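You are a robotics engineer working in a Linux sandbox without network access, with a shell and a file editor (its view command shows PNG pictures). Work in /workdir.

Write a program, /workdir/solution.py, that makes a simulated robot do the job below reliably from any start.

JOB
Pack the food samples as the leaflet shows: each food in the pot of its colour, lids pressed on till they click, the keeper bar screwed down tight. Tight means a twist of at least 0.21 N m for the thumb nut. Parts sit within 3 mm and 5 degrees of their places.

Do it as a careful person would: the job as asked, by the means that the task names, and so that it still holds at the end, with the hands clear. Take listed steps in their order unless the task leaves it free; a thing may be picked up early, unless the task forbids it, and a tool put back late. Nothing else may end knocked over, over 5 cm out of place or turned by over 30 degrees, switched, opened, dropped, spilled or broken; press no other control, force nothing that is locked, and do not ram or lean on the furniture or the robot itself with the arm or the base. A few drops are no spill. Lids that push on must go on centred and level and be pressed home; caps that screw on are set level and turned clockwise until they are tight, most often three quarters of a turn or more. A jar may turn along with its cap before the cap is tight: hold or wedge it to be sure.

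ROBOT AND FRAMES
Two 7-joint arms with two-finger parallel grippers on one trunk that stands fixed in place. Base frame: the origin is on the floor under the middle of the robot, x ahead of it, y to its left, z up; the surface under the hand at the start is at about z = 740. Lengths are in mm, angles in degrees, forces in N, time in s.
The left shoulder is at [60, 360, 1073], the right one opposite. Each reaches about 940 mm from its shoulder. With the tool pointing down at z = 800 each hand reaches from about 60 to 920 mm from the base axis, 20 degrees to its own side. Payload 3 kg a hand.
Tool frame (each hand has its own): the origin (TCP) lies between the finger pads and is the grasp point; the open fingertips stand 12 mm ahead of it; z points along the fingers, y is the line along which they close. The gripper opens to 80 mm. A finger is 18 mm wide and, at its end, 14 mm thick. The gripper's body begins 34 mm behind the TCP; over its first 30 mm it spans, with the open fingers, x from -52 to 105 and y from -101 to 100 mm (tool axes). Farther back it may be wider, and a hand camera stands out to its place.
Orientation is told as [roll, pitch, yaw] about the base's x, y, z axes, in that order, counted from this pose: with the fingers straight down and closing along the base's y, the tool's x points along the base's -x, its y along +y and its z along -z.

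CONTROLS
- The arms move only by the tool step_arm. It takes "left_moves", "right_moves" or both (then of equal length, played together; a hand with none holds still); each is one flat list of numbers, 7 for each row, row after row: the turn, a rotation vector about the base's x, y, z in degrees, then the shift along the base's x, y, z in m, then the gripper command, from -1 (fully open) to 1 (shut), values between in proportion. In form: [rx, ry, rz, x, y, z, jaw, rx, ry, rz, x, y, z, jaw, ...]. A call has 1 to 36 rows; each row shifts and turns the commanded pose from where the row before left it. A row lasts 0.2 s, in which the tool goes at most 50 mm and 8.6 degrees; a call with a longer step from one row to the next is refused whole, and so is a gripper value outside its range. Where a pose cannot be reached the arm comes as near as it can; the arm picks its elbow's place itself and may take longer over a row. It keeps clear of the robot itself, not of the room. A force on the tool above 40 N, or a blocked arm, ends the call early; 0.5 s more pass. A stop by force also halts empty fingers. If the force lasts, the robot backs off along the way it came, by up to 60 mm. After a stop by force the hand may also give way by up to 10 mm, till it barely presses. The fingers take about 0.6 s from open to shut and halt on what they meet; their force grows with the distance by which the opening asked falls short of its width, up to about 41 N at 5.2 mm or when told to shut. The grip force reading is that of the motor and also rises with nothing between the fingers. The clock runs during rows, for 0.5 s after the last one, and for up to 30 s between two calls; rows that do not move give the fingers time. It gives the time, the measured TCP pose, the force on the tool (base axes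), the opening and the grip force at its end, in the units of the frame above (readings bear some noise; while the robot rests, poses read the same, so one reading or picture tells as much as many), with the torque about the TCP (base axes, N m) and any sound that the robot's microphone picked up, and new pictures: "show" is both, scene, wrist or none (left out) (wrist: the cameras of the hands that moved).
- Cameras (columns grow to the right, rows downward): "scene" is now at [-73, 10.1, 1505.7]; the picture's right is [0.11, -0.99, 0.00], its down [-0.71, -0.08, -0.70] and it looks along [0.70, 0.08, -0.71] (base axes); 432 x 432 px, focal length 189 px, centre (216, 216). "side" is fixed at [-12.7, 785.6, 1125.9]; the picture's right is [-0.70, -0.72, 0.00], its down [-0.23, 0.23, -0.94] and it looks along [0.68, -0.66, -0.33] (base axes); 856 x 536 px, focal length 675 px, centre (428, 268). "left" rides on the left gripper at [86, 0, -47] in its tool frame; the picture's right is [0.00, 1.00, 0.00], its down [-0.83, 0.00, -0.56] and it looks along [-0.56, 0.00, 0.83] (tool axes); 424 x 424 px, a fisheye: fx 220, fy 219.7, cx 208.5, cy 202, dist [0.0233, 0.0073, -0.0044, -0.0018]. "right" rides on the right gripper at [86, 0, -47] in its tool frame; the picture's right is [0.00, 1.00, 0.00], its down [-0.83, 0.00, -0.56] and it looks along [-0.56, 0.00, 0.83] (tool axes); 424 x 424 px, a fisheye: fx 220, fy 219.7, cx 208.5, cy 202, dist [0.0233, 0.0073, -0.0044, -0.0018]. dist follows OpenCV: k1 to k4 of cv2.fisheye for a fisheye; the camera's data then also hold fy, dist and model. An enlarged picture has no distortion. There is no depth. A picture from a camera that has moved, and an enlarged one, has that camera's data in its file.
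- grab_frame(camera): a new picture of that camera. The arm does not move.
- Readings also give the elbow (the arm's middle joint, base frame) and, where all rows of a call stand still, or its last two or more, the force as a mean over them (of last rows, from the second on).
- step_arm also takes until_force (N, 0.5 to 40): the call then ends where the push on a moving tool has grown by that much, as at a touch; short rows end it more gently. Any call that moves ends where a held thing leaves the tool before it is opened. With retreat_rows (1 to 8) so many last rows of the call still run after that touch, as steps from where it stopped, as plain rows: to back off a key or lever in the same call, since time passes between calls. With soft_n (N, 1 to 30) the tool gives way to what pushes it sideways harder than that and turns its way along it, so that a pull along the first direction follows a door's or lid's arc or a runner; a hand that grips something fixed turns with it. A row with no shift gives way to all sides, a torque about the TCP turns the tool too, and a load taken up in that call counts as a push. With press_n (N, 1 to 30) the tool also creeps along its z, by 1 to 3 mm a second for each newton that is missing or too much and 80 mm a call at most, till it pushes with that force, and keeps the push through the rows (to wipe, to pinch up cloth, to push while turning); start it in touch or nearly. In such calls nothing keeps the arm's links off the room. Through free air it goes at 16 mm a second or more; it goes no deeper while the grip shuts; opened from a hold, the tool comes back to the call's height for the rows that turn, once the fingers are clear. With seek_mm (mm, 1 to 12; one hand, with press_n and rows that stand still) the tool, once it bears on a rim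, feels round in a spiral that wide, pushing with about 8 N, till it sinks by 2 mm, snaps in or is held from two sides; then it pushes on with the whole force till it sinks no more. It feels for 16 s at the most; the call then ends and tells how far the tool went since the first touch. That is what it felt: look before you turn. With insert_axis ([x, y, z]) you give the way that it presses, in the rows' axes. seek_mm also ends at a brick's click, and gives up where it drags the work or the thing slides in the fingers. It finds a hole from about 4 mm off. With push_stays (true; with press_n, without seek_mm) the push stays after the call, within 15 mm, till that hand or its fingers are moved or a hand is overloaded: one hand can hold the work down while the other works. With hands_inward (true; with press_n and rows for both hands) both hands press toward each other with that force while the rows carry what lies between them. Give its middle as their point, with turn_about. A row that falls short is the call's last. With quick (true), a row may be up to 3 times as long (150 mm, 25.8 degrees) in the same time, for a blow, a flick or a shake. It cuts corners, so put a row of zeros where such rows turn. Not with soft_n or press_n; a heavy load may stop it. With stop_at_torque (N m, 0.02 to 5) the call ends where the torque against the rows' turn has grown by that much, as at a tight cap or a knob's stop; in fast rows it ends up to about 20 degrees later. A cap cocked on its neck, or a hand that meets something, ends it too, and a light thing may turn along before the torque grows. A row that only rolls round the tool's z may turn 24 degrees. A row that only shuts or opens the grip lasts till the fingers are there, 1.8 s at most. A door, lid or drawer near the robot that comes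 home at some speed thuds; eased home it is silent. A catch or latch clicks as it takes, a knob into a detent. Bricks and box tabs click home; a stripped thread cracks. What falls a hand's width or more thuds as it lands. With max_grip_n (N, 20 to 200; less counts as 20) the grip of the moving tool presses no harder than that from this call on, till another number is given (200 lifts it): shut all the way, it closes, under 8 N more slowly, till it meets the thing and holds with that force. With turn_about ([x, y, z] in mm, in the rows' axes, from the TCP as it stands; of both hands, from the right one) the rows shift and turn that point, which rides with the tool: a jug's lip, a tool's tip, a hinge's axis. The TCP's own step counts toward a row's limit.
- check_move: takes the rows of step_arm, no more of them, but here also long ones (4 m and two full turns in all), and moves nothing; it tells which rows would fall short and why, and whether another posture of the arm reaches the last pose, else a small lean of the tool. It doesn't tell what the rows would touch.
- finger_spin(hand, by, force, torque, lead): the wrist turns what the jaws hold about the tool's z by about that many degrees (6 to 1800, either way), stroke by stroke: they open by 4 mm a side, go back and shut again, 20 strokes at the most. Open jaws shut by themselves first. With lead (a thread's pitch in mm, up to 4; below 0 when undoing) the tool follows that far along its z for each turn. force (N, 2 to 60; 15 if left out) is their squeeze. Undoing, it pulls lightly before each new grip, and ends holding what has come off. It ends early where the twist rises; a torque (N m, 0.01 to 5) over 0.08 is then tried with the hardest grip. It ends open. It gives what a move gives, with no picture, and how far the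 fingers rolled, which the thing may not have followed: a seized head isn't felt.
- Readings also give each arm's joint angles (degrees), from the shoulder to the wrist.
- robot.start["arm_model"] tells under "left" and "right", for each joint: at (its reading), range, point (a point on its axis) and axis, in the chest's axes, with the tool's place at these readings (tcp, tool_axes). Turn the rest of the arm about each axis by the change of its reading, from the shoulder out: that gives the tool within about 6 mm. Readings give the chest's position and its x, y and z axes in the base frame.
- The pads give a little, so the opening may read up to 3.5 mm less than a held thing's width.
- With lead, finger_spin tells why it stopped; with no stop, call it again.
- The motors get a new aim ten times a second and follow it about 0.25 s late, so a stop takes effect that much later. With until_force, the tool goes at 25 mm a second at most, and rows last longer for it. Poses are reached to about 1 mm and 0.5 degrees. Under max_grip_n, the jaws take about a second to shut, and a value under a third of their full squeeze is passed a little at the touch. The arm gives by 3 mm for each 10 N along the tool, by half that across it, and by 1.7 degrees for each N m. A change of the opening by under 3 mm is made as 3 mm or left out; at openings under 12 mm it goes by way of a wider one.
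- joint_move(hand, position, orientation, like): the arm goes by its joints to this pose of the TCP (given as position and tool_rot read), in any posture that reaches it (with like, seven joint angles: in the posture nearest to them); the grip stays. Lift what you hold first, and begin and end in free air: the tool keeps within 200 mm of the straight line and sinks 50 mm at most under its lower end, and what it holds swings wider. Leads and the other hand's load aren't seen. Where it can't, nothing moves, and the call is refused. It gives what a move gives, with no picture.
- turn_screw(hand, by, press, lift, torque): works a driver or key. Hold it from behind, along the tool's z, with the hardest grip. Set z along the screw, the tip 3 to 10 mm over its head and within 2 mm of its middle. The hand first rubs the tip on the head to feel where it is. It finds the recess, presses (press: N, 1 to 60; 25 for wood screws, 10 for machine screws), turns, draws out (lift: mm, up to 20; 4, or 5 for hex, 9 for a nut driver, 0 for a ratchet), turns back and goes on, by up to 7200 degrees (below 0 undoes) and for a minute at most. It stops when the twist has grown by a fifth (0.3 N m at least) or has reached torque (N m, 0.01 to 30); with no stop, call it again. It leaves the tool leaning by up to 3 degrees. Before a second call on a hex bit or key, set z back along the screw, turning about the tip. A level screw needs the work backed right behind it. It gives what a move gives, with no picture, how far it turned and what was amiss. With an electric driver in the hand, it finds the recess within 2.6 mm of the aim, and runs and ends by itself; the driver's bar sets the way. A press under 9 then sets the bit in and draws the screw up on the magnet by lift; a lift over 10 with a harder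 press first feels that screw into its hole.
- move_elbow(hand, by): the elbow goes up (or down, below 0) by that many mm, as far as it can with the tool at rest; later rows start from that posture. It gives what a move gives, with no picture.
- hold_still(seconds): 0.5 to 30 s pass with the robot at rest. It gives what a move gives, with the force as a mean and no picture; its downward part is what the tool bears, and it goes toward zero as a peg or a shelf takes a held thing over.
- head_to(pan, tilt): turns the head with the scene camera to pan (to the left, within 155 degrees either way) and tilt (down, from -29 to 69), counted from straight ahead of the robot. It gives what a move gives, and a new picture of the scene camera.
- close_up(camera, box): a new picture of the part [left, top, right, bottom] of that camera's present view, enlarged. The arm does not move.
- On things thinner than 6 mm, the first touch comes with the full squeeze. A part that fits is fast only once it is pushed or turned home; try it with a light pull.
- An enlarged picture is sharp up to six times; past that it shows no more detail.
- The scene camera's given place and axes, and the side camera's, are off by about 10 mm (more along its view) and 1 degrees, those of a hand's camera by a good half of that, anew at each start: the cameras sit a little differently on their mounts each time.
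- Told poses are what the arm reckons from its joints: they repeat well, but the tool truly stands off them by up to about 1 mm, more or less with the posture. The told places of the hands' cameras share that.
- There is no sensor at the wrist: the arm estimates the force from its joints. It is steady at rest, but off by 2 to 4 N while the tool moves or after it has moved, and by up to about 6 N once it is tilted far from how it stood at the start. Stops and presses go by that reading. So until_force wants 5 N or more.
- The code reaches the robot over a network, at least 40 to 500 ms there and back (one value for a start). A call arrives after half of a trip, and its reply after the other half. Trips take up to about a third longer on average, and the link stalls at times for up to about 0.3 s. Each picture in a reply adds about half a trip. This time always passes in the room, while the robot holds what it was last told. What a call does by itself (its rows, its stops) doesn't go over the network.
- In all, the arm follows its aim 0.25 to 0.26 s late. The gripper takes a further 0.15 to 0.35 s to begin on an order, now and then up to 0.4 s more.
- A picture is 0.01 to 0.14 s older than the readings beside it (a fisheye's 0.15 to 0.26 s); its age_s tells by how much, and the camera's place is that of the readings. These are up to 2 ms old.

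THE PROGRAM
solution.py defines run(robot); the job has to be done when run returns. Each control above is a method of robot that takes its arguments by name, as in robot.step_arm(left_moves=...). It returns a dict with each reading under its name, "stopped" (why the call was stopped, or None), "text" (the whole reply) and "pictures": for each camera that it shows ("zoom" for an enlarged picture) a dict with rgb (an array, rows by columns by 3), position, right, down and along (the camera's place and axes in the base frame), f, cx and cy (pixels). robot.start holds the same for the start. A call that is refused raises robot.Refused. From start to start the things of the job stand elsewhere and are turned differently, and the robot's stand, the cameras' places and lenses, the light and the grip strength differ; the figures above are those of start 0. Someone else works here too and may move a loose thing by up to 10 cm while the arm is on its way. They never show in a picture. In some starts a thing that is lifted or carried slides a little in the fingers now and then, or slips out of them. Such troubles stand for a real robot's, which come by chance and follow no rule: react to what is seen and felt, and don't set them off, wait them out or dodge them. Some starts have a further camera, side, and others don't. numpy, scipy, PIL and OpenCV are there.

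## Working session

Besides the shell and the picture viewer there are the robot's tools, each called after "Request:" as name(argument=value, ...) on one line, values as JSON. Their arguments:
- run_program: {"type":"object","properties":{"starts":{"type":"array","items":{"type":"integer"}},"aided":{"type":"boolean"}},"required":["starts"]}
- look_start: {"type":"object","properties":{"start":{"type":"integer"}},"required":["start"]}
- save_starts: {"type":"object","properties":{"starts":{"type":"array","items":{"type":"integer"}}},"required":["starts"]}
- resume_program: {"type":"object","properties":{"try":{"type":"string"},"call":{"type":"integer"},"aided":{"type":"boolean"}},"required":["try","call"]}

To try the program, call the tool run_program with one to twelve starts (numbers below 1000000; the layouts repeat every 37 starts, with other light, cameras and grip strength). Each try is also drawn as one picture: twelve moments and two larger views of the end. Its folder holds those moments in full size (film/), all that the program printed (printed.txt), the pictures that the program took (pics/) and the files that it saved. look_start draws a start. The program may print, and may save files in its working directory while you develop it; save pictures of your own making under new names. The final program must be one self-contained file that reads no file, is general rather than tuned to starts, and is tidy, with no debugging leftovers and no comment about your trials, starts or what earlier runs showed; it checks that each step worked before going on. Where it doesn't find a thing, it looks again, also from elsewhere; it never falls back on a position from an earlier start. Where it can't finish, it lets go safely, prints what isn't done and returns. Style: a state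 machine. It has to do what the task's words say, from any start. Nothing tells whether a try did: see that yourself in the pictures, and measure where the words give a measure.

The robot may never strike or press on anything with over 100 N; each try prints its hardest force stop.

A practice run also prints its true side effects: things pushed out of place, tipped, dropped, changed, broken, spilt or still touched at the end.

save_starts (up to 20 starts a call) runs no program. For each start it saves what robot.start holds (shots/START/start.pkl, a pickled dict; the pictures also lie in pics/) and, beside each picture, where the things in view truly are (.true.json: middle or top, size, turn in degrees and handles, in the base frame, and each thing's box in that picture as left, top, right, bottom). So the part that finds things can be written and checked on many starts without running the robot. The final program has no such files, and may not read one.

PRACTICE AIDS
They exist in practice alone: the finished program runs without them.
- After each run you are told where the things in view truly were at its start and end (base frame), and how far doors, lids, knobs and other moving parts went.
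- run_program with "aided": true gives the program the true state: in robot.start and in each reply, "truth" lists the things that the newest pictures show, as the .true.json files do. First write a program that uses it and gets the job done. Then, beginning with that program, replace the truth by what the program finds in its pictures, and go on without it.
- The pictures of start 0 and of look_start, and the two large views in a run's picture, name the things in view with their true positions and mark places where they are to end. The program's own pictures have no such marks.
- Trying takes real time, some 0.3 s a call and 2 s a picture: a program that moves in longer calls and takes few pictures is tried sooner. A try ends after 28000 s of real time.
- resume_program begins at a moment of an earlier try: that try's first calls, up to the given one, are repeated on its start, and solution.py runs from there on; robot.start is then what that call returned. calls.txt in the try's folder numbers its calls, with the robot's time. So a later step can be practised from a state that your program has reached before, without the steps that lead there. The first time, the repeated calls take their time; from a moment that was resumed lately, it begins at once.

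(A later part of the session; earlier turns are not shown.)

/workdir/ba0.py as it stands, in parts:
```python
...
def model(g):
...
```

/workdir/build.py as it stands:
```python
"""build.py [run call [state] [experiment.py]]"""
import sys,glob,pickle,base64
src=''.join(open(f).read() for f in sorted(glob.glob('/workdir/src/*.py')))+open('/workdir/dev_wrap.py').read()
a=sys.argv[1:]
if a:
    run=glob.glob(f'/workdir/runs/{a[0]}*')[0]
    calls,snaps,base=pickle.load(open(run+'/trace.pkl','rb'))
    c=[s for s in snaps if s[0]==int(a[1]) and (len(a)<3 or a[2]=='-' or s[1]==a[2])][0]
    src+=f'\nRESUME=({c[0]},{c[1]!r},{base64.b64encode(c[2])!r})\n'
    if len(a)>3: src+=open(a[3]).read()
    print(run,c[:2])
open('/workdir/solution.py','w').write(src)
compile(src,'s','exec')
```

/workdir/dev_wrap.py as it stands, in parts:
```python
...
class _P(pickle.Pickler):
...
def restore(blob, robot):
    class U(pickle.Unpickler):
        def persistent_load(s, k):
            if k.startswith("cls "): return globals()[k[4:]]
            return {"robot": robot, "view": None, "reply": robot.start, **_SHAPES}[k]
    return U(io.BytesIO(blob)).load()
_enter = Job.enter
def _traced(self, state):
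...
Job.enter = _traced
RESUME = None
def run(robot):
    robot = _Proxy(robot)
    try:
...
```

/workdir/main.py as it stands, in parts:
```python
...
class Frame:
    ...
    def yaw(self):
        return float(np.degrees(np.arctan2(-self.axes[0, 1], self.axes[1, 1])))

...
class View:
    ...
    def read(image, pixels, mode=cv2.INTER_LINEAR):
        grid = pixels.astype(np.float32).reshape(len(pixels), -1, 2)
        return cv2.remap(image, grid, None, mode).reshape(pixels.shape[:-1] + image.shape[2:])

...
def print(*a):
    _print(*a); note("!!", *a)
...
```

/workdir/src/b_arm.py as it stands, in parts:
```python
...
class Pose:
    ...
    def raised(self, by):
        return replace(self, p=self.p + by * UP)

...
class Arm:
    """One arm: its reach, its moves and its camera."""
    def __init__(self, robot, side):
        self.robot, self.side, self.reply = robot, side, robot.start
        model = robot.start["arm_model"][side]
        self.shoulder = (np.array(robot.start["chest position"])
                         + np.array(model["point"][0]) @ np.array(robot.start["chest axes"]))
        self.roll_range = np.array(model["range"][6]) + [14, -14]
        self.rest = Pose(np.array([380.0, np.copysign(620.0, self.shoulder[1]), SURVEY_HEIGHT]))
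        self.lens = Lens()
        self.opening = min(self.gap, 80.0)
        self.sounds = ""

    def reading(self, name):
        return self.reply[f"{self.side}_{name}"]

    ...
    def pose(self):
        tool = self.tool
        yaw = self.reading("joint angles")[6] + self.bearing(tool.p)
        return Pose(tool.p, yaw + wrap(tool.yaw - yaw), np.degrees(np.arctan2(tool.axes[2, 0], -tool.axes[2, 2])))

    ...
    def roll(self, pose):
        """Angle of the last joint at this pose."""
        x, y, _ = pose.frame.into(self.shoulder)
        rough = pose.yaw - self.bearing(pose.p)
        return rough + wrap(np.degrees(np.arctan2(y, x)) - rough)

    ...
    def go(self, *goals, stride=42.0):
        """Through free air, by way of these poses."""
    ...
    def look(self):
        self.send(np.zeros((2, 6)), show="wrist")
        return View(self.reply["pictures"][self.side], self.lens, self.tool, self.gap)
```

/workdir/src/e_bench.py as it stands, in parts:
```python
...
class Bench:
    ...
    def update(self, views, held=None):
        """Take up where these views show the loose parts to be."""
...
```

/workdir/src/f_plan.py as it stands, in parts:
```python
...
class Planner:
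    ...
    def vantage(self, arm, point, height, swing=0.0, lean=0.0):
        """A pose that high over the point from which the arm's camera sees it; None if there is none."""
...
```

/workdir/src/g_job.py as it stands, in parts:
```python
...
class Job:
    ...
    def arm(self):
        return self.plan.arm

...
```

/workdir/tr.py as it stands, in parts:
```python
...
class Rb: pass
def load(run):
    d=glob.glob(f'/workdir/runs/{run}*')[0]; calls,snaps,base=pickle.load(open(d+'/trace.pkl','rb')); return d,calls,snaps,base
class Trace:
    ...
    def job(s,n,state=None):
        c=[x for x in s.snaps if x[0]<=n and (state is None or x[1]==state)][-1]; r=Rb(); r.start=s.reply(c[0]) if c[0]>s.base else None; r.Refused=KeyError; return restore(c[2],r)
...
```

Request:
run_program(starts=[0,5,8,12])

```text
start 0: the program ran to its end; ended at 778 s after 465 calls; force stops 0; side effects: none; picture: runs/014_start0/film.png
truly, at the start (base frame, mm): sample carrier middle [675.0, 7.0, 782.0], turned -89.0 degrees; white sample pot middle [735.0, 320.0, 762.0], turned -91.0 degrees; rice ball middle [517.0, -347.0, 756.0], turned -81.0 degrees; brown sample pot middle [652.0, 252.0, 762.0], turned -66.0 degrees; chicken bite middle [592.0, -281.0, 755.0], turned -67.0 degrees; orange sample pot middle [766.0, 449.0, 762.0], turned -122.0 degrees; carrot round middle [529.0, -203.0, 755.0], turned -95.0 degrees; yellow sample pot middle [750.0, 193.0, 762.0], turned 139.0 degrees; small corn round middle [523.0, -275.0, 754.0], turned -88.0 degrees; green sample pot middle [563.0, 433.0, 762.0], turned -75.0 degrees; chayote cube middle [598.0, -209.0, 755.0], turned -74.0 degrees; red sample pot middle [672.0, 392.0, 762.0], turned -73.0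 degrees; watermelon cube middle [587.0, -353.0, 755.0], turned -60.0 degrees; keeper bar middle [714.0, -291.0, 757.0], turned -79.0 degrees; pot lid middle [467.0, 489.0, 747.0], turned 43.0 degrees; pot lid middle [533.0, 349.0, 747.0], turned -71.0 degrees
truly, at the end (base frame, mm): sample carrier middle [675.0, 7.0, 782.0], turned -89.0 degrees; white sample pot middle [720.0, 89.0, 769.0], turned -60.0 degrees; rice ball middle [714.0, 86.0, 763.0], turned -56.0 degrees; brown sample pot middle [722.0, 7.0, 769.0], turned -69.0 degrees; chicken bite middle [720.0, 6.0, 762.0], turned -93.0 degrees; orange sample pot middle [723.0, -76.0, 769.0], turned -121.0 degrees; carrot round middle [724.0, -77.0, 762.0], turned -88.0 degrees; yellow sample pot middle [628.0, 88.0, 769.0], turned 140.0 degrees; small corn round middle [628.0, 87.0, 761.0], turned -81.0 degrees; green sample pot middle [629.0, 5.0, 769.0], turned 125.0 degrees; chayote cube middle [628.0, 5.0, 762.0], turned 1.0 degrees; red sample pot middle [629.0, -77.0, 769.0], turned -75.0 degrees; watermelon cube middle [628.0, -76.0, 762.0], turned -91.0 degrees; keeper bar middle [714.0, -291.0, 757.0], turned -79.0 degrees; pot lid middle [628.0, 88.0, 790.0], turned 29.0 degrees; pot lid middle [629.0, 5.0, 790.0], turned -90.0 degrees
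grasp: the right arm stopped: out of reach
approach: the right arm stopped: out of reach
approach: the right arm stopped: out of reach
not done: bar, nut

start 5: the program ran to its end; ended at 1024 s after 534 calls; force stops 0; side effects: keep nut is still touched; picture: runs/014_start5/film.png
truly, at the start (base frame, mm): sample carrier middle [733.0, 21.0, 782.0], turned 0.0 degrees; white sample pot middle [728.0, 260.0, 762.0], turned -21.0 degrees; rice ball middle [536.0, -298.0, 756.0], turned -86.0 degrees; brown sample pot middle [814.0, 390.0, 762.0], turned -160.0 degrees; chicken bite middle [617.0, -239.0, 755.0], turned -72.0 degrees; orange sample pot middle [759.0, 559.0, 762.0], turned -67.0 degrees; carrot round middle [562.0, -156.0, 755.0], turned -100.0 degrees; yellow sample pot middle [827.0, 238.0, 762.0], turned -169.0 degrees; small corn round middle [549.0, -227.0, 754.0], turned -93.0 degrees; green sample pot middle [866.0, 506.0, 762.0], turned 30.0 degrees; chayote cube middle [630.0, -169.0, 755.0], turned -79.0 degrees; red sample pot middle [641.0, 264.0, 762.0], turned -88.0 degrees; watermelon cube middle [604.0, -310.0, 755.0], turned -65.0 degrees; keeper bar middle [771.0, -221.0, 757.0], turned -108.0 degrees; pot lid middle [660.0, 348.0, 747.0], turned -22.0 degrees; pot lid middle [511.0, 417.0, 747.0], turned -79.0 degrees
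truly, at the end (base frame, mm): sample carrier middle [732.0, 21.0, 782.0], turned 0.0 degrees; white sample pot middle [651.0, 68.0, 769.0], turned -23.0 degrees; rice ball middle [657.0, 69.0, 763.0], turned -85.0 degrees; brown sample pot middle [732.0, 67.0, 769.0], turned -91.0 degrees; chicken bite middle [730.0, 61.0, 762.0], turned 8.0 degrees; orange sample pot middle [814.0, 68.0, 769.0], turned -82.0 degrees; carrot round middle [815.0, 65.0, 762.0], turned -83.0 degrees; yellow sample pot middle [652.0, -25.0, 769.0], turned -176.0 degrees; small corn round middle [650.0, -23.0, 761.0], turned -93.0 degrees; green sample pot middle [733.0, -24.0, 769.0], turned 84.0 degrees; chayote cube middle [734.0, -25.0, 762.0], turned -1.0 degrees; red sample pot middle [816.0, -25.0, 769.0], turned -86.0 degrees; watermelon cube middle [812.0, -26.0, 762.0], turned -88.0 degrees; keeper bar middle [732.0, 21.0, 801.0], turned -180.0 degrees; pot lid middle [651.0, 68.0, 790.0], turned -20.0 degrees; pot lid middle [733.0, -24.0, 790.0], turned -77.0 degrees
grasp: the orange pot is not where it was
not done: nut

start 8: the program ran to its end; ended at 108 s after 47 calls; force stops 0; side effects: none; picture: runs/014_start8/film.png
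truly, at the start (base frame, mm): sample carrier middle [663.0, -7.0, 782.0], turned -92.0 degrees; white sample pot middle [798.0, 380.0, 762.0], turned -176.0 degrees; rice ball middle [582.0, -359.0, 756.0], turned -72.0 degrees; brown sample pot middle [532.0, 185.0, 762.0], turned -6.0 degrees; chicken bite middle [647.0, -282.0, 755.0], turned -58.0 degrees; orange sample pot middle [711.0, 197.0, 762.0], turned 159.0 degrees; carrot round middle [573.0, -215.0, 755.0], turned -86.0 degrees; yellow sample pot middle [512.0, 26.0, 762.0], turned -64.0 degrees; small corn round middle [578.0, -287.0, 754.0], turned -79.0 degrees; green sample pot middle [840.0, 294.0, 762.0], turned -5.0 degrees; chayote cube middle [643.0, -210.0, 755.0], turned -65.0 degrees; red sample pot middle [724.0, 285.0, 762.0], turned -137.0 degrees; watermelon cube middle [652.0, -354.0, 755.0], turned -51.0 degrees; keeper bar middle [837.0, -264.0, 757.0], turned -84.0 degrees; pot lid middle [534.0, 309.0, 747.0], turned -35.0 degrees; pot lid middle [557.0, 459.0, 747.0], turned 73.0 degrees
truly, at the end (base frame, mm): sample carrier middle [663.0, -7.0, 782.0], turned -92.0 degrees; white sample pot middle [798.0, 380.0, 762.0], turned -176.0 degrees; rice ball middle [582.0, -359.0, 756.0], turned -72.0 degrees; brown sample pot middle [532.0, 185.0, 762.0], turned -6.0 degrees; chicken bite middle [647.0, -282.0, 755.0], turned -58.0 degrees; orange sample pot middle [692.0, 147.0, 763.0], turned 167.0 degrees; carrot round middle [573.0, -215.0, 755.0], turned -86.0 degrees; yellow sample pot middle [512.0, 26.0, 762.0], turned -64.0 degrees; small corn round middle [578.0, -287.0, 754.0], turned -79.0 degrees; green sample pot middle [840.0, 294.0, 762.0], turned -5.0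 degrees; chayote cube middle [643.0, -210.0, 755.0], turned -65.0 degrees; red sample pot middle [724.0, 285.0, 762.0], turned -137.0 degrees; watermelon cube middle [652.0, -354.0, 755.0], turned -51.0 degrees; keeper bar middle [837.0, -264.0, 757.0], turned -84.0 degrees; pot lid middle [534.0, 309.0, 747.0], turned -35.0 degrees; pot lid middle [557.0, 459.0, 747.0], turned 73.0 degrees
grasp: the left arm stopped: stopped in row 4 (left hand): the held thing left the tool; the commanded pose is now the measured one
not done: orange pot, brown pot, white pot, red pot, green pot, yellow pot, orange food, brown food, white food, red food, green food, yellow food, orange lid, brown lid, white lid, red lid, green lid, yellow lid, bar, nut

start 12: the program ran to its end; ended at 112 s after 43 calls; force stops 0; side effects: none; picture: runs/014_start12/film.png
truly, at the start (base frame, mm): sample carrier middle [682.0, 58.0, 782.0], turned -89.0 degrees; white sample pot middle [815.0, 307.0, 762.0], turned 96.0 degrees; rice ball middle [518.0, -289.0, 756.0], turned -80.0 degrees; brown sample pot middle [729.0, 260.0, 762.0], turned 162.0 degrees; chicken bite middle [593.0, -222.0, 755.0], turned -66.0 degrees; orange sample pot middle [937.0, 364.0, 762.0], turned -88.0 degrees; carrot round middle [528.0, -146.0, 755.0], turned -94.0 degrees; yellow sample pot middle [830.0, 165.0, 762.0], turned 70.0 degrees; small corn round middle [523.0, -217.0, 754.0], turned -87.0 degrees; green sample pot middle [623.0, 431.0, 762.0], turned -53.0 degrees; chayote cube middle [598.0, -151.0, 755.0], turned -73.0 degrees; red sample pot middle [728.0, 361.0, 762.0], turned 92.0 degrees; watermelon cube middle [588.0, -294.0, 755.0], turned -59.0 degrees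; keeper bar middle [748.0, -221.0, 757.0], turned -74.0 degrees; pot lid middle [519.0, 317.0, 747.0], turned 34.0 degrees; pot lid middle [772.0, 479.0, 747.0], turned -140.0 degrees
truly, at the end (base frame, mm): sample carrier middle [682.0, 58.0, 782.0], turned -89.0 degrees; white sample pot middle [815.0, 307.0, 762.0], turned 96.0 degrees; rice ball middle [518.0, -289.0, 756.0], turned -80.0 degrees; brown sample pot middle [729.0, 260.0, 762.0], turned 162.0 degrees; chicken bite middle [593.0, -222.0, 755.0], turned -66.0 degrees; orange sample pot middle [937.0, 364.0, 762.0], turned -88.0 degrees; carrot round middle [528.0, -146.0, 755.0], turned -94.0 degrees; yellow sample pot middle [830.0, 165.0, 762.0], turned 70.0 degrees; small corn round middle [523.0, -217.0, 754.0], turned -87.0 degrees; green sample pot middle [623.0, 431.0, 762.0], turned -53.0 degrees; chayote cube middle [598.0, -151.0, 755.0], turned -73.0 degrees; red sample pot middle [728.0, 361.0, 762.0], turned 92.0 degrees; watermelon cube middle [588.0, -294.0, 755.0], turned -59.0 degrees; keeper bar middle [748.0, -221.0, 757.0], turned -74.0 degrees; pot lid middle [519.0, 317.0, 747.0], turned 34.0 degrees; pot lid middle [772.0, 479.0, 747.0], turned -140.0 degrees
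approach: the orange pot is not where it was
approach: the orange pot is not where it was
approach: the orange pot is not where it was
not done: orange pot, brown pot, white pot, red pot, green pot, yellow pot, orange food, brown food, white food, red food, green food, yellow food, orange lid, brown lid, white lid, red lid, green lid, yellow lid, bar, nut
```

```bash
cd /workdir; sed -n '14,400p' runs/014_start0/log.txt | grep -v -E "^\[.*(APPROACH|GRASP|CARRY|SEAT|CHECK)|sight|released" | cut -c1-170 | sed -n '1,75p'
```

```text
   [37] calib left 0.17 [ -1.29  -1.45 -11.2    0.03   0.25  -0.19   0.07] [675.14   6.53 740.  ] -88.99
[37] CHOOSE ('pot', 'orange') t=76
   [37] plan orange pot left 0.43 <[767. 450. 782.] y-30 l0> <[723. -75. 789.] y-29 l0> None
   [39] score 0.88
   [41] support 0.81 96
   [44] gripped 49.30 49.69 23.20 [ 0.2  -0.11  0.1 ]
   [45] held [ 0.37 -0.22 42.1 ] [-0.33 -0.14  0.  ] 0.57 77
   [49] in hand [-0.51 -0.03  1.37] [ 0.   -0.98  0.77] 0.77 74 49.30
   [49] carrier [-0.12 -0.06  0.  ] 0.01 1.00 254
   [54] hop [0. 0. 0.] [ 0.33  0.22 -0.2 ] False -4.40 [-0.17 -0.08] [-1.   0.7 -0.1]
   [56] down False -0.00 [0.33 0.02] [-1.4  1.2  0.9]
   [60] check orange pot [0.25 0.02 0.  ] 0.74
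   [60] carrier [0.13 0.08 0.  ] -0.00 0.98 229
[60] CHOOSE ('pot', 'brown') t=120
   [60] plan brown pot left 0.93 <[653. 251. 782.] y-15 l0> <[721.   7. 789.] y-19 l0> None
   [62] score 0.80
   [64] support 0.77 96
   [67] gripped 49.30 49.69 23.50 [-0.06 -0.44 -0.2 ]
   [68] held [-0.28 -0.2  41.8 ] [ 0.23 -0.73  0.  ] 0.68 76
   [72] in hand [-1.15 -0.07  1.12] [ 0.   -0.98 -0.07] 0.88 75 49.30
   [72] carrier [-0.6  -0.69  0.  ] -0.01 0.99 261
   [77] hop [0. 0. 0.] [ 0.23  0.42 -0.9 ] False -4.70 [0.83 0.22] [-0.7  0.8  0.1]
   [79] down False 0.20 [0.43 0.52] [1.  1.5 4. ]
   [83] check brown pot [0.04 0.59 0.  ] 0.71
   [83] carrier [0.45 0.59 0.  ] 0.03 0.99 240
[83] CHOOSE ('pot', 'white') t=158
   [83] plan white pot left 1.06 <[736. 320. 782.] y0 l0> <[720.  89. 789.] y31 l0> None
   [85] score 0.94
   [87] support 0.85 96
   [90] gripped 49.30 49.69 24.30 [ 0.31 -0.    0.5 ]
   [91] held [-0.13 -0.08 42.5 ] [ 0.36 -0.11  0.  ] 0.76 76
   [95] in hand [-1.03 -0.06  1.85] [ 0.   -0.89 -0.29] 0.76 75 49.30
   [95] carrier [ 0.25 -0.15  0.  ] -0.06 0.99 170
   [100] hop [0. 0. 0.] [ 0.15  0.47 -0.6 ] False -4.70 [0.35 0.37] [-1.   0.9  0.7]
   [102] down False 0.00 [0.45 0.17] [-1.5  1.8  3. ]
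   [106] check white pot [ 0.42 -0.22  0.  ] 0.79
   [106] carrier [0.03 0.22 0.  ] 0.02 1.00 148
[106] CHOOSE ('pot', 'red') t=193
   [106] plan red pot left 0.74 <[673. 393. 782.] y0 l0> <[631. -76. 789.] y1 l0> None
   [108] score 0.80
   [110] support 0.80 96
   [113] gripped 49.30 49.69 24.20 [ 0.26 -0.01 -0.4 ]
   [114] held [ 0.16  0.17 41.6 ] [0.17 0.01 0.  ] 0.55 75
   [118] in hand [-0.78 -0.14  1.16] [-0.   -1.   -0.18] 0.91 75 49.30
   [118] carrier [ 0.   -0.05  0.  ] -0.05 0.98 174
   [123] hop [0. 0. 0.] [-0.73  0.43  0.1 ] False -4.70 [-0.43  0.33] [-0.3  1.  -0.4]
   [125] down False 0.30 [-0.03  0.13] [-1.8 -0.1  1.8]
   [129] check red pot [ 0.01 -0.2   0.  ] 0.79
   [129] carrier [0.23 0.18 0.  ] 0.06 0.96 167
[129] CHOOSE ('pot', 'green') t=230
   [129] plan green pot left 3.56 <[563. 434. 782.] y0 l0> <[630.   6. 789.] y-159 l0> None
   [131] score 0.81
   [133] support 0.79 96
   [136] gripped 49.00 49.69 24.40 [-0.58 -1.23  0.2 ]
   [137] held [-0.74 -0.07 42.2 ] [ 0.23 -1.23  0.  ] 0.50 76
   [141] in hand [-0.21 -0.07  0.28] [-0.   -0.47 -0.29] 0.83 76 49.00
   [141] carrier [-0.12 -0.27  0.  ] -0.11 0.94 155
   [144] hop [0. 0. 0.] [0.02 0.21 0.4 ] False -4.70 [-0.28  0.41] [-1.4  1.  -2.1]
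   [146] down False 0.10 [0.02 0.01] [-1.4  1.6  2.7]
   [150] check green pot [ 0.33 -0.18  0.  ] 0.12
   [150] carrier [-0.1  -0.22  0.  ] 0.06 0.96 135
[150] CHOOSE ('pot', 'yellow') t=268
   [150] plan yellow pot left 1.50 <[751. 192. 782.] y-30 l0> <[628.  87. 789.] y-29 l0> None
   [152] score 0.92
   [154] support 0.93 96
   [157] gripped 48.70 49.69 23.30 [ 0.35  0.39 -0.2 ]
   [158] held [-0.2  -0.31 41.8 ] [0.51 0.11 0.  ] 0.77 75
   [162] in hand [-1.34 -0.18  1.67] [-0.   -0.8  -0.33] 0.82 74 48.70
   [162] carrier [0.24 0.36 0.  ] 0.22 0.94 110
   [167] hop [0. 0. 0.] [0.54 0.62 0.9 ] False -4.10 [0.24 0.42] [-1.8  0.5 -0.3]
   [169] down False 0.10 [0.34 0.22] [-1.9  1.4  2.8]
   [173] check yellow pot [-0.25  0.87  0.  ] 0.89
   [173] carrier [0.13 0.04 0.  ] -0.08 0.74 88
[173] CHOOSE ('food', 'orange') t=306
   [173] plan carrot left 0.70 <[ 530. -203.  766.] y-45 l0> <[723. -75. 806.] y-39 l0> None
```

```bash
cd /workdir; tail -14 runs/014_start8/log.txt | cut -c1-200; tail -22 runs/014_start12/log.txt | cut -c1-200; tail -32 runs/014_start0/log.txt | cut -c1-260
```

```text
[37] APPROACH  t=82
   [37] plan orange pot left 0.22 <[712. 195. 782.] y-30 l0> <[706. -91. 789.] y-32 l0> None
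   [39] score 0.91
   [39] sight orange pot [711.01 195.66 740.  ] [-0.  0.  0.] -0.00 True
[39] GRASP  t=94
   [41] support 0.89 96
   [41] sight orange pot [710.94 195.82 740.  ] [-0.07  0.16  0.  ] -0.00 True
   [44] gripped 48.70 49.69 25.40 [-0.14  0.68 -0.1 ]
   [45] held [-1.49 -0.13 41.89] [ 0.67 -0.03  0.  ] 0.87 76
   [47] << step_arm stopped in row 4 (left hand): the held thing left the tool; the commanded pose is now the measured one heard: thud
   [47] !! grasp: the left arm stopped: stopped in row 4 (left hand): the held thing left the tool; the commanded pose is now the measured one
[47] RECOVER  t=108
[47] GIVE_UP  t=108
   [47] !! not done: orange pot, brown pot, white pot, red pot, green pot, yellow pot, orange food, brown food, white food, red food, green food, yellow food, orange lid, brown lid, white lid, red lid
[37] APPROACH  t=86
   [37] plan orange pot left 28.03 <[934. 362. 785.] y-165 l36> <[838. 426. 785.] y-120 l36> [840. 430. 740.]
   [39] score 0.34
   [39] sight orange pot [937.86 363.87 740.  ] [-0.48  0.38  0.  ] -0.00 False
   [39] !! approach: the orange pot is not where it was
[39] RECOVER  t=100
[39] CHOOSE ('pot', 'orange') t=100
[39] APPROACH  t=100
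   [39] plan orange pot left 27.77 <[934. 363. 785.] y-165 l36> <[838. 426. 785.] y-120 l36> [840. 430. 740.]
   [41] score 0.35
   [41] sight orange pot [937.89 363.86 740.  ] [0.01 0.01 0.  ] -0.00 False
   [41] !! approach: the orange pot is not where it was
[41] RECOVER  t=106
[41] CHOOSE ('pot', 'orange') t=106
[41] APPROACH  t=106
   [41] plan orange pot left 27.82 <[934. 363. 785.] y-165 l36> <[838. 426. 785.] y-120 l36> [840. 430. 740.]
   [43] score 0.34
   [43] sight orange pot [937.46 364.01 740.  ] [-0.3   0.28  0.  ] -0.00 False
   [43] !! approach: the orange pot is not where it was
[43] RECOVER  t=112
[43] GIVE_UP  t=112
   [43] !! not done: orange pot, brown pot, white pot, red pot, green pot, yellow pot, orange food, brown food, white food, red food, green food, yellow food, orange lid, brown lid, white lid, red lid
   [449] press 0.80 [-2.9  0.9  8.4] 
   [450] press 0.70 [-2.5  1.4 11.7] 
   [451] press 0.80 [-2.6  1.7 12.7] 
   [452] << step_arm None heard: snap
   [452] press -0.10 [-4.8  3.4 14.7] heard: snap
   [454] released [-1.4  2.4  0.2] 64.70
[456] CHECK  t=758
   [457] check lid [1.27 0.41 0.  ] 0.96
   [457] carrier [0.33 0.05 0.  ] 0.03 0.70 81
[457] CHOOSE ('bar', None) t=760
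[457] APPROACH  t=760
   [457] plan keeper bar right 7.87 <[ 715. -292.  768.] y101 l0> <[676.   7. 812.] y91 l0> None
   [460] score 1.00
   [460] sight keeper bar [ 714.36 -291.56  752.  ] [-0. -0.  0.] 100.98 True
[460] GRASP  t=768
   [461] << step_arm None right hand out of reach, approached as far as the arm can: row 20 (row 20: joint 7 at its end (1 is at the shoulder); short by 1.0 mm and 5.0 degrees)
   [461] !! grasp: the right arm stopped: out of reach
[461] RECOVER  t=773
[463] CHOOSE ('bar', None) t=776
[463] APPROACH  t=776
   [463] plan keeper bar right 7.64 <[ 714. -292.  768.] y-79 l0> <[676.   7. 812.] y-89 l0> None
   [464] << step_arm None right hand out of reach, approached as far as the arm can: row 1 (row 1: joint 7 at its end (1 is at the shoulder); short by 17.0 mm and 7.0 degrees)
   [464] !! approach: the right arm stopped: out of reach
[464] RECOVER  t=777
[464] CHOOSE ('bar', None) t=777
[464] APPROACH  t=777
   [464] plan keeper bar right 7.64 <[ 714. -292.  768.] y-79 l0> <[676.   7. 812.] y-89 l0> None
   [465] << step_arm None right hand out of reach, approached as far as the arm can: row 1 (row 1: joint 7 at its end (1 is at the shoulder); short by 17.0 mm and 7.0 degrees)
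   [465] !! approach: the right arm stopped: out of reach
[465] RECOVER  t=778
[465] GIVE_UP  t=778
   [465] !! not done: bar, nut
```

```bash
cd /workdir; python3 - <<'E'
from tr import *
T=Trace('014_start0'); j=T.job(457); a=j.arms[0]; print(a.roll_range)
for n in (4,15,26,458,459,460,461,463,464):
    r=T.calls[n-1][2]; a.reply=r; print(n,r['right_position'],r['right_tool_rot'],r['right_joint angles'],'model roll %.0f'%a.roll(a.pose), 'yaw %.0f'%a.pose.yaw)
r0=pickle.load(open('shots/0/start.pkl','rb')); print(r0['arm_model']['right']['range'])
import re
for run in ('014_start0','014_start5'):
    T=Trace(run); j=T.job(457); E=[]
    for n,k,r in T.calls:
        for a in j.arms:
            if a.side+'_moves' in k:
                a.reply=r; E.append((r[a.side+'_joint angles'][6]-a.roll(a.pose),r[a.side+'_joint angles'][2],r[a.side+'_joint angles'][6]))
    E=np.array(E); print(np.percentile(E,[0,5,50,95,100],axis=0).T)
E
for r in 014_start0 014_start5; do for k in "check" "in hand" "hop" "gripped"; do echo "-- $k"; grep "] $k" runs/$r/log.txt | sed 's/^ *//' | cut -c1-110 | tail -n +$([ $r = 014_start0 ] && echo 7 || echo 1); done; done | head -130
```

```text
[-195.  105.]
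4 [689.9, -200.0, 1060.6] [0.0, 0.0, 0.0] [7.6, 18.4, 7.6, 95.6, -2.6, 66.2, 15.9] model roll -14 yaw -0
15 [379.6, -620.4, 1059.8] [0.0, 0.0, 0.0] [-11.6, -25.4, -25.9, 143.9, -12.6, 59.8, -29.0] model roll 39 yaw 0
26 [667.8, -11.4, 928.2] [0.1, 20.0, 29.7] [25.6, 52.0, 7.5, 57.8, -5.3, 90.5, 2.4] model roll -0 yaw 30
458 [380.2, -618.8, 1060.3] [0.2, 0.3, -0.1] [5.4, -30.4, -41.2, 143.1, -21.9, 63.0, -21.0] model roll 39 yaw -0
459 [714.1, -290.7, 867.9] [-0.3, -0.2, 101.0] [26.4, 35.6, -22.6, 102.2, 18.5, 45.6, -106.4] model roll -265 yaw -259
460 [714.0, -291.0, 868.1] [-0.4, -0.2, 100.9] [26.4, 35.5, -22.6, 102.2, 18.5, 45.6, -106.3] model roll -265 yaw -259
461 [714.2, -291.8, 836.9] [0.2, 0.0, -107.1] [-51.6, 82.0, 80.4, 96.7, -83.3, 79.5, -209.1] model roll -113 yaw -107
463 [714.2, -291.6, 936.5] [0.2, 0.0, -107.6] [-52.1, 86.3, 95.7, 95.7, -85.9, 95.2, -208.5] model roll -114 yaw -108
464 [714.2, -291.6, 936.4] [0.2, 0.0, -107.6] [-52.1, 86.2, 95.7, 95.7, -85.9, 95.2, -208.5] model roll -114 yaw -108
[[-164.0, 164.0], [-99.0, 99.0], [-164.0, 164.0], [6.0, 174.0], [-164.0, 164.0], [-33.0, 179.0], [-209.0, 119.0]]
[[-125.95  -37.47   -0.26   32.69  158.75]
 [ -41.5   -10.92   -2.     11.54   95.7 ]
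 [-209.1   -47.5     3.1    47.88   70.7 ]]
[[-127.17 -114.65    4.04   58.86  126.86]
 [ -30.9    -9.54    5.5    20.98   28.7 ]
 [-146.9   -72.25    4.6    59.36  101.9 ]]
-- check
[192] check carrot [-1.09 -1.33  0.  ] 0.20
[212] check chicken [ 3.11 -6.57  0.  ] 0.00
[231] check rice [-3.67 -1.33  0.  ] 0.18
[250] check watermelon [-2.5   0.22  0.  ] 0.00
[270] check chayote [-2.11 -1.65  0.  ] 0.10
[288] check corn [-1.07 -0.65  0.  ] 0.55
[316] check lid [ 1.34 -1.3   0.  ] 0.91
[343] check lid [ 1.42 -0.59  0.  ] 0.89
[373] check lid [ 0.48 -1.06  0.  ] 0.88
[400] check lid [-0.86 -0.95  0.  ] 0.98
[429] check lid [ 0.07 -1.18  0.  ] 0.93
[457] check lid [1.27 0.41 0.  ] 0.96
-- in hand
[185] in hand [-1.69 -0.65  1.38] [-0.    0.24  0.07] 0.94 33 25.80
[205] in hand [-0.26 -0.   -0.17] [-0.   -0.24  0.21] 0.57 35 27.40
[224] in hand [-1.32  0.25  0.58] [ 0.   -2.67  0.13] 0.76 33 26.90
[243] in hand [-5.12  0.15  2.51] [ 0.    4.96 -0.54] 1.00 29 19.60
[263] in hand [0.54 4.34 2.76] [-0.    0.57  0.27] 0.84 31 21.00
[283] in hand [-2.02  0.36  1.9 ] [ 0.   -1.03 -0.04] 0.89 35 29.40
[301] in hand [-1.32  0.35  0.62] [ 0.   -1.77 -0.18] 0.72 82 56.30
[328] in hand [0.24 0.05 0.46] [-0.   -1.58  0.03] 0.72 82 55.70
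[355] in hand [-2.42  0.06  1.43] [-0.    0.6  -0.16] 0.78 81 56.60
[385] in hand [-2.36 -0.19  1.45] [ 0.    0.39 -0.12] 0.51 80 55.70
[412] in hand [-1.24 -0.14  0.93] [ 0.   -1.67  0.14] 0.68 82 56.30
[441] in hand [-2.61 -0.15  1.74] [-0.    1.65  0.06] 0.63 82 55.70
-- hop
[304] hop [0. 0. 0.] [-0.26  0.03 -0.4 ] False -4.60 [ 0.14 -0.27] [-1.1  1.8 -0.2]
[331] hop [0. 0. 0.] [ 0.26 -0.13  0.  ] False -4.50 [0.06 0.17] [-1.3  0.2  0.4]
[360] hop [0. 0. 0.] [-0.26  0.9  -0.1 ] False -5.10 [0.04 0.4 ] [-1.8  0.9 -0.3]
[389] hop [0. 0. 0.] [-0.14 -0.05  0.2 ] False -4.60 [ 0.16 -0.45] [-2.8  0.5  0. ]
[417] hop [0. 0. 0.] [-0.57 -0.68 -0.1 ] False -4.90 [-0.37 -0.78] [-2.5  1.2  1.3]
[446] hop [0. 0. 0.] [-0.08  0.4  -0.3 ] False -4.40 [0.22 0.5 ] [-1.5  1.7  0.4]
-- gripped
[180] gripped 25.80 26.54 20.30 [ 0.48  0.43 -0.5 ]
[200] gripped 27.40 29.46 18.20 [0.79 0.19 0.  ]
[219] gripped 26.90 29.92 18.60 [0.28 0.41 0.13]
[238] gripped 21.00 23.30 19.00 [ 0.43 -0.04 -0.2 ]
[258] gripped 21.00 23.40 19.00 [ 0.07 -0.09  0.  ]
[278] gripped 29.40 30.33 18.50 [-0.24  0.    0.2 ]
[296] gripped 56.30 57.08 40.90 [-0.06  0.32  0.4 ]
[323] gripped 55.70 57.08 40.80 [ 0.01  0.27 -0.3 ]
[350] gripped 56.60 57.08 41.50 [-0.06  0.21 -0.5 ]
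[380] gripped 55.70 57.08 40.80 [-0.86  0.1  -0.27]
[407] gripped 56.30 57.08 41.10 [ 0.45 -0.27 -0.2 ]
[436] gripped 55.70 57.08 40.80 [ 0.2  -0.21 -0.1 ]
-- check
[66] check orange pot [0.21 0.09 0.  ] 0.65
[88] check brown pot [ 0.88 -0.32  0.  ] 0.69
[111] check white pot [-0.6  -0.42  0.  ] 0.81
[154] check red pot [0.88 0.65 0.  ] 0.64
[176] check green pot [ 0.08 -0.76  0.  ] 0.69
[199] check yellow pot [-0.59  0.51  0.  ] 0.83
[216] check carrot [-0.68 -3.26  0.  ] 0.15
[236] check chicken [ 5.35 -3.98  0.  ] 0.00
[255] check rice [2.91 0.44 0.  ] 0.00
[274] check watermelon [-2.42  0.99  0.  ] 0.00
[293] check chayote [ 1.08 -2.3   0.  ] 0.20
[313] check corn [-1.69  1.04  0.  ] 0.63
[343] check lid [-0.1  -0.02  0.  ] 0.97
[372] check lid [-0.25 -1.25  0.  ] 0.95
[398] check lid [0.97 0.41 0.  ] 0.91
[429] check lid [ 0.8  -1.21  0.  ] 0.98
[460] check lid [0.11 0.21 0.  ] 0.91
[489] check lid [1.04 0.47 0.  ] 0.95
[516] check keeper bar [-0.27 -0.13  0.  ] 0.90
-- in hand
[57] in hand [-1.25  0.13  1.83] [-0.   -1.08 -0.14] 0.81 74 49.00
[78] in hand [-0.68  0.    1.7 ] [-0.   -1.07  0.09] 0.89 74 49.30
[100] in hand [-0.97 -0.02  0.39] [-0.   -0.26 -0.46] 0.84 75 49.30
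[123] in hand [-0.27 -0.26  0.74] [-0.   -0.39  0.14] 0.68 75 49.30
[141] in hand [-1.63  0.18  1.5 ] [ 0.   -1.16 -0.49] 0.79 76 49.30
[167] in hand [-1.03  0.03  0.84] [-0.   -1.26 -0.83] 0.77 78 49.00
[188] in hand [-1.04  0.45  1.97] [-0.   -0.98 -0.23] 0.86 74 48.70
[211] in hand [-3.03 -0.3   1.72] [ 0.   -2.15  0.  ] 0.97 35 26.00
[229] in hand [-0.53 -0.06 -0.29] [ 0.    1.47 -0.05] 0.49 37 28.30
[248] in hand [-3.12  0.12  2.75] [-0.    0.83 -0.11] 0.53 32 25.80
[267] in hand [-3.85  0.27  1.2 ] [-0.   -1.   -0.27] 0.91 33 21.30
[286] in hand [ 2.75 -0.31 -0.95] [ 0.   -6.86  0.11] 0.97 32 21.80
[306] in hand [-1.38 -0.06  2.19] [ 0.   -7.35  0.05] 1.00 36 29.70
[325] in hand [-2.25 -0.08  1.49] [0.   0.08 0.22] 0.65 83 56.30
[355] in hand [-1.28  0.05  1.45] [-0.   -0.23 -0.25] 0.63 82 55.40
[384] in hand [0.14 0.21 0.02] [-0.   -0.84  0.13] 0.62 82 55.70
[410] in hand [-1.42  0.65  1.2 ] [-0.    1.32 -0.22] 0.76 84 56.00
[441] in hand [-1.85  0.17  1.52] [ 0.    0.43 -0.48] 0.57 82 55.70
[472] in hand [-1.63  0.14  1.38] [-0.    0.17  0.02] 0.52 81 56.30
[502] in hand [-1.12  0.07  0.82] [ 0.   -0.13 -0.03] 0.95 83 53.80
[529] in hand [ 1.96  0.08 -1.02] [-0.   -0.36 -0.  ] 0.83 48 29.10
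-- hop
[60] hop [0. 0. 0.] [ 0.14  0.05 -0.1 ] False -5.00 [0.14 0.35] [ 0.1 -1.1  1.9]
[82] hop [0. 0. 0.] [-0.    0.13  0.1 ] False -4.20 [0.3  0.13] [-0.2 -0.1  1.4]
[105] hop [0. 0. 0.] [-0.37 -0.17 -0.3 ] False -4.60 [-0.27 -0.67] [-1.2 -1.3  1. ]
[144] hop [0. 0. 0.] [-0.06 -0.15 -0.1 ] False -1.99 [ 0.94 -0.25] [ 2.  -0.1  3.7]
[148] hop [1.04 0.6  0.  ] [0.   0.15 0.8 ] False -3.60 [0.2  0.05] [ 1.2 -0.3  1.3]
[170] hop [0. 0. 0.] [-0.06  0.18 -0.  ] False -4.20 [0.14 0.28] [ 0.1 -0.9  1.7]
[193] hop [0. 0. 0.] [-0.56  0.14  0.3 ] False -4.50 [-0.16  0.54] [ 1.2 -1.7  1.3]
[330] hop [0. 0. 0.] [-0.12 -0.2  -0.2 ] False -5.20 [0.18 0.4 ] [ 0.4 -0.4  1.5]
[360] hop [0. 0. 0.] [-0.25  0.81  0.4 ] False -5.00 [-0.45  0.11] [ 0.  -0.1  1.8]
[388] hop [0. 0. 0.] [ 0.03 -0.03  0.  ] False -4.60 [0.03 0.07] [-1.2 -0.2  3.2]
[415] hop [0. 0. 0.] [ 0.12  0.02 -0.4 ] False -4.99 [0.22 0.02] [ 1.1 -1.2  1.6]
[446] hop [0. 0. 0.] [-1.01 -0.54 -0.7 ] False -5.80 [-1.21  0.46] [-1.5 -1.6  0.8]
[476] hop [0. 0. 0.] [0.13 0.09 0.2 ] False -5.10 [0.33 0.09] [ 0.1 -0.9  1. ]
[507] hop [0. 0. 0.] [0.53 0.41 0.6 ] False -4.60 [0.33 0.01] [-1.3  0.4  0.5]
[510] hop [0. 0. 0.] [-0.07 -0.09  0.7 ] False -4.90 [-0.07 -0.09] [-1.   0.  -0.3]
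[532] hop [0. 0. 0.] [0.08 0.07 0.1 ] False -4.30 [ 0.08 -0.83] [ 1.8 -1.7  1. ]
-- gripped
[52] gripped 49.30 49.69 24.20 [ 0.61 -0.35 -0.77]
[73] gripped 49.30 49.69 24.40 [ 1.01 -0.28  0.7 ]
[95] gripped 49.30 49.69 23.60 [ 0.36  0.18 -0.3 ]
[118] gripped 49.30 49.69 24.50 [ 0.14 -0.53 -0.1 ]
[136] gripped 49.30 49.72 23.40 [0.43 0.23 0.1 ]
[162] gripped 49.00 49.69 23.00 [-0.13  0.39  0.3 ]
[183] gripped 48.70 49.69 24.50 [-0.   -0.12 -0.1 ]
[206] gripped 26.00 26.54 19.70 [ 0.1  -0.36  0.43]
[224] gripped 28.30 29.46 17.60 [-0.27 -0.13 -0.47]
[243] gripped 26.60 29.92 16.00 [-0.47  0.52  0.2 ]
[262] gripped 21.30 23.30 18.50 [-0.5  -0.89  0.1 ]
[281] gripped 22.10 23.40 17.10 [-0.28 -0.37 -0.1 ]
[301] gripped 29.70 30.33 20.00 [-0.15 -0.73  0.7 ]
[320] gripped 56.30 57.08 40.60 [ 0.17 -0.54 -0.17]
[350] gripped 55.40 57.08 40.70 [ 0.85 -0.06  0.7 ]
[379] gripped 55.70 57.08 40.40 [0.31 0.58 0.2 ]
[405] gripped 56.00 57.08 41.30 [0.14 0.36 0.03]
[436] gripped 56.00 57.08 41.40 [0.42 0.35 0.5 ]
[467] gripped 56.30 57.08 40.70 [-0.29  0.42 -0.1 ]
[497] gripped 53.80 54.00 41.00 [-0.49 -0.08 -0.1 ]
[524] gripped 29.10 29.94 24.90 [-0.43  0.33  0.1 ]
```

View /workdir/runs/014_start8/film.png

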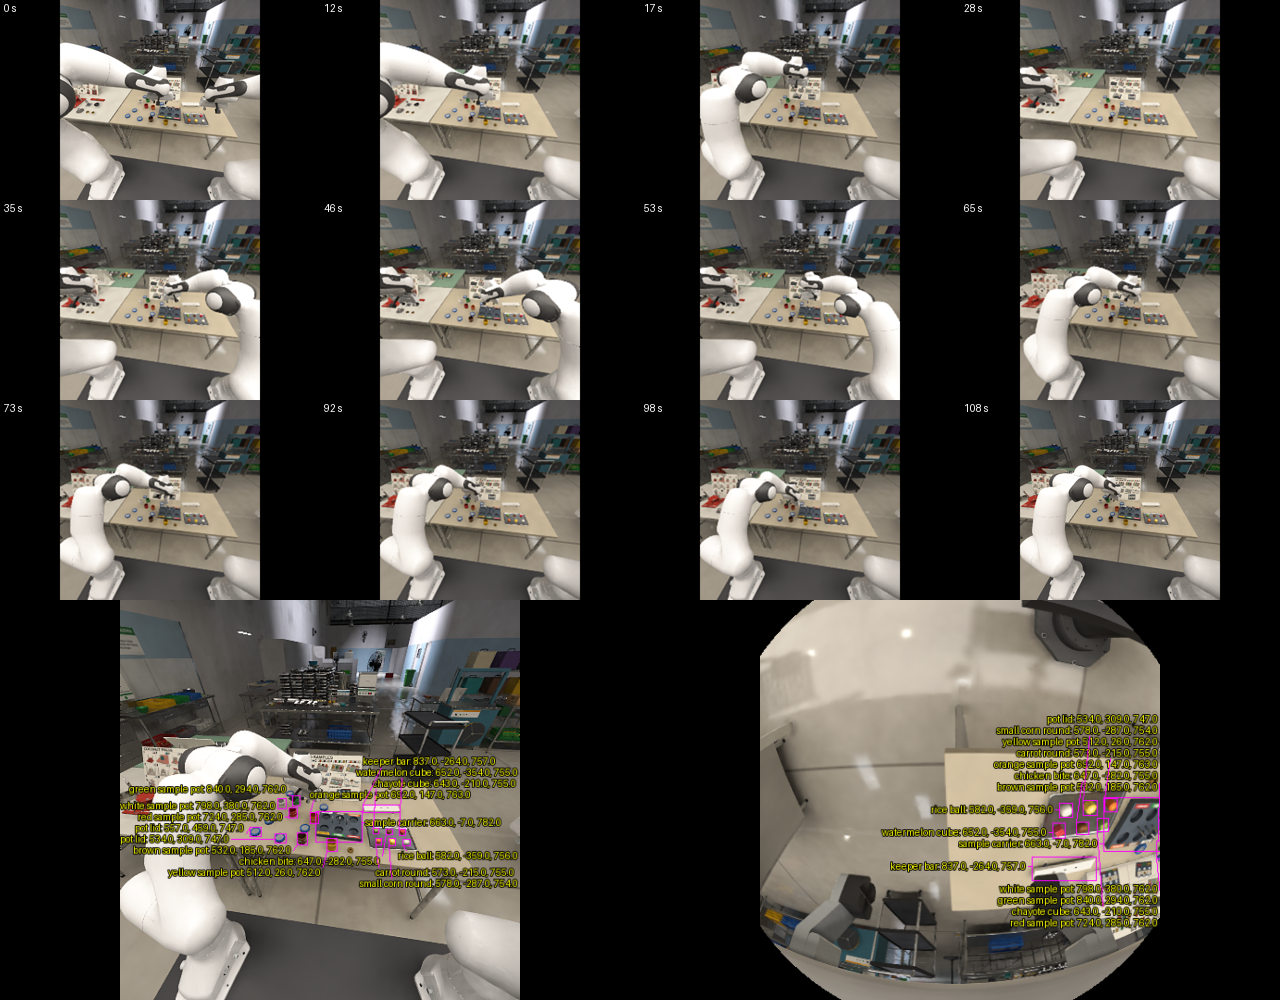

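```bash
cd /workdir; python3 - <<'E'
import pickle,numpy as np
r0=pickle.load(open('shots/0/start.pkl','rb'))
for s in ('left','right'):
    m=r0['arm_model'][s]; print(s,m['range'][6],m['axis'][6],m['tool_axes'])
p='src/b_arm.py'; s=open(p).read()
s=s.replace('''        self.roll_range = np.array(model["range"][6]) + [14, -14]
''','''        self.sense = -np.sign(np.dot(model["axis"][6], model["tool_axes"][2]))     # of the last joint
        self.roll_range = np.sort(self.sense * np.array(model["range"][6])) + [14, -14]
''')
s=s.replace('''yaw = self.reading("joint angles")[6] + self''','''yaw = self.sense * self.reading("joint angles")[6] + self''')
s=s.replace('''"""Angle of the last joint at this pose."""''','''"""Turn of the last joint at this pose, counted like the yaw."""''')
open(p,'w').write(s)
E
cat > x1.py <<'E'
def experiment(j,s):
    a=j.arm; j.held=None; j.part.frame=None
    a.opening=80; a.go(a.pose.raised(60))
    for sw in (0,):
        a.go(j.planner.vantage(a,np.array([700,170,740.]),170,sw,-10)); v=a.look(); j.bench.update([v]); print(j.part.frame)
E
python3 build.py 014_start8 47 RECOVER x1.py;  python3 -c "
from tr import *
r=Rb(); r.start=pickle.load(open('shots/0/start.pkl','rb'))
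for s in ('left','right'): a=Arm(r,s); print(a.sense,a.roll_range)"
```

```text
left [-209.0, 119.0] [-0.0012, 0.0006, 1.0] [[-1.0, 0.0, -0.0012], [0.0, 1.0, -0.0006], [0.0012, -0.0006, -1.0]]
right [-209.0, 119.0] [-0.0001, -0.0002, -1.0] [[-1.0, 0.0003, 0.0001], [0.0003, 1.0, -0.0002], [-0.0001, -0.0002, -1.0]]
/workdir/runs/014_start8 (47, 'RECOVER')
1.0 [-195.  105.]
-1.0 [-105.  195.]
```

Request:
resume_program(try="runs/014_start8", call=47)

```text
start 8: the program ran to its end; ended at 108 s after 0 calls; force stops 0; side effects: none; picture: runs/015_start8/film.png
truly, at the start (base frame, mm): sample carrier middle [663.0, -7.0, 782.0], turned -92.0 degrees; white sample pot middle [798.0, 380.0, 762.0], turned -176.0 degrees; rice ball middle [582.0, -359.0, 756.0], turned -72.0 degrees; brown sample pot middle [532.0, 185.0, 762.0], turned -6.0 degrees; chicken bite middle [647.0, -282.0, 755.0], turned -58.0 degrees; orange sample pot middle [711.0, 197.0, 762.0], turned 159.0 degrees; carrot round middle [573.0, -215.0, 755.0], turned -86.0 degrees; yellow sample pot middle [512.0, 26.0, 762.0], turned -64.0 degrees; small corn round middle [578.0, -287.0, 754.0], turned -79.0 degrees; green sample pot middle [840.0, 294.0, 762.0], turned -5.0 degrees; chayote cube middle [643.0, -210.0, 755.0], turned -65.0 degrees; red sample pot middle [724.0, 285.0, 762.0], turned -137.0 degrees; watermelon cube middle [652.0, -354.0, 755.0], turned -51.0 degrees; keeper bar middle [837.0, -264.0, 757.0], turned -84.0 degrees; pot lid middle [534.0, 309.0, 747.0], turned -35.0 degrees; pot lid middle [557.0, 459.0, 747.0], turned 73.0 degrees
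truly, at the end (base frame, mm): sample carrier middle [663.0, -7.0, 782.0], turned -92.0 degrees; white sample pot middle [798.0, 380.0, 762.0], turned -176.0 degrees; rice ball middle [582.0, -359.0, 756.0], turned -72.0 degrees; brown sample pot middle [532.0, 185.0, 762.0], turned -6.0 degrees; chicken bite middle [647.0, -282.0, 755.0], turned -58.0 degrees; orange sample pot middle [692.0, 147.0, 763.0], turned 167.0 degrees; carrot round middle [573.0, -215.0, 755.0], turned -86.0 degrees; yellow sample pot middle [512.0, 26.0, 762.0], turned -64.0 degrees; small corn round middle [578.0, -287.0, 754.0], turned -79.0 degrees; green sample pot middle [840.0, 294.0, 762.0], turned -5.0 degrees; chayote cube middle [643.0, -210.0, 755.0], turned -65.0 degrees; red sample pot middle [724.0, 285.0, 762.0], turned -137.0 degrees; watermelon cube middle [652.0, -354.0, 755.0], turned -51.0 degrees; keeper bar middle [837.0, -264.0, 757.0], turned -84.0 degrees; pot lid middle [534.0, 309.0, 747.0], turned -35.0 degrees; pot lid middle [557.0, 459.0, 747.0], turned 73.0 degrees
Traceback (most recent call last):
  File "solution.py", line 1547, in run
    globals().get("experiment", lambda j, s: j.run(s))(job, State[RESUME[1]])
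    ~~~~~~~~~~~~~~~~~~~~~~~~~~~~~~~~~~~~~~~~~~~~~~~~~~^^^^^^^^^^^^^^^^^^^^^^^
  File "solution.py", line 1558, in experiment
    a.opening=80; a.go(a.pose.raised(60))
                       ^^^^^^
  File "solution.py", line 184, in pose
    yaw = self.sense * self.reading("joint angles")[6] + self.bearing(tool.p)
          ^^^^^^^^^^
AttributeError: 'Arm' object has no attribute 'sense'. Did you mean: 'lens'?
```

```bash
cd /workdir; wc -l src/*.py; python3 - <<'E'
s=open('dev_wrap.py').read()
s=s.replace('''    return U(io.BytesIO(blob)).load()
''','''    job = U(io.BytesIO(blob)).load()
    class R: start = {**_MODEL, **(robot.start or {})}; Refused = robot.Refused
    if robot.start:
        R.start["arm_model"] = _MODEL["arm_model"]
        fresh = Job(R)
        for new, old in [(fresh, job), (fresh.bench, job.bench), (fresh.planner, job.planner), *zip(fresh.arms, job.arms)]:
            for k, v in vars(new).items():
                if k not in vars(old) or k == "roll_range": setattr(old, k, v)
    return job
''')
import pickle
r0=pickle.load(open('shots/0/start.pkl','rb'))
s=s.replace('RESUME = None\n','RESUME = None\n_MODEL = %r\n'%{'arm_model':r0['arm_model']})
open('dev_wrap.py','w').write(s)
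E
python3 build.py 014_start8 47 RECOVER x1.py; python3 -c "
from tr import *
T=Trace('014_start8'); j=T.job(47); print(j.arm.pose,j.arms[0].roll_range)"
```

```text
  101 src/a_head.py
  164 src/b_arm.py
  137 src/c_view.py
  168 src/d_shapes.py
  349 src/e_bench.py
  213 src/f_plan.py
  363 src/g_job.py
 1495 total
/workdir/runs/014_start8 (47, 'RECOVER')
Pose(p=array([710.7, 195.8, 882.8]), yaw=np.float64(-29.900000000000006), lean=np.float64(0.0)) [-105.  195.]
```

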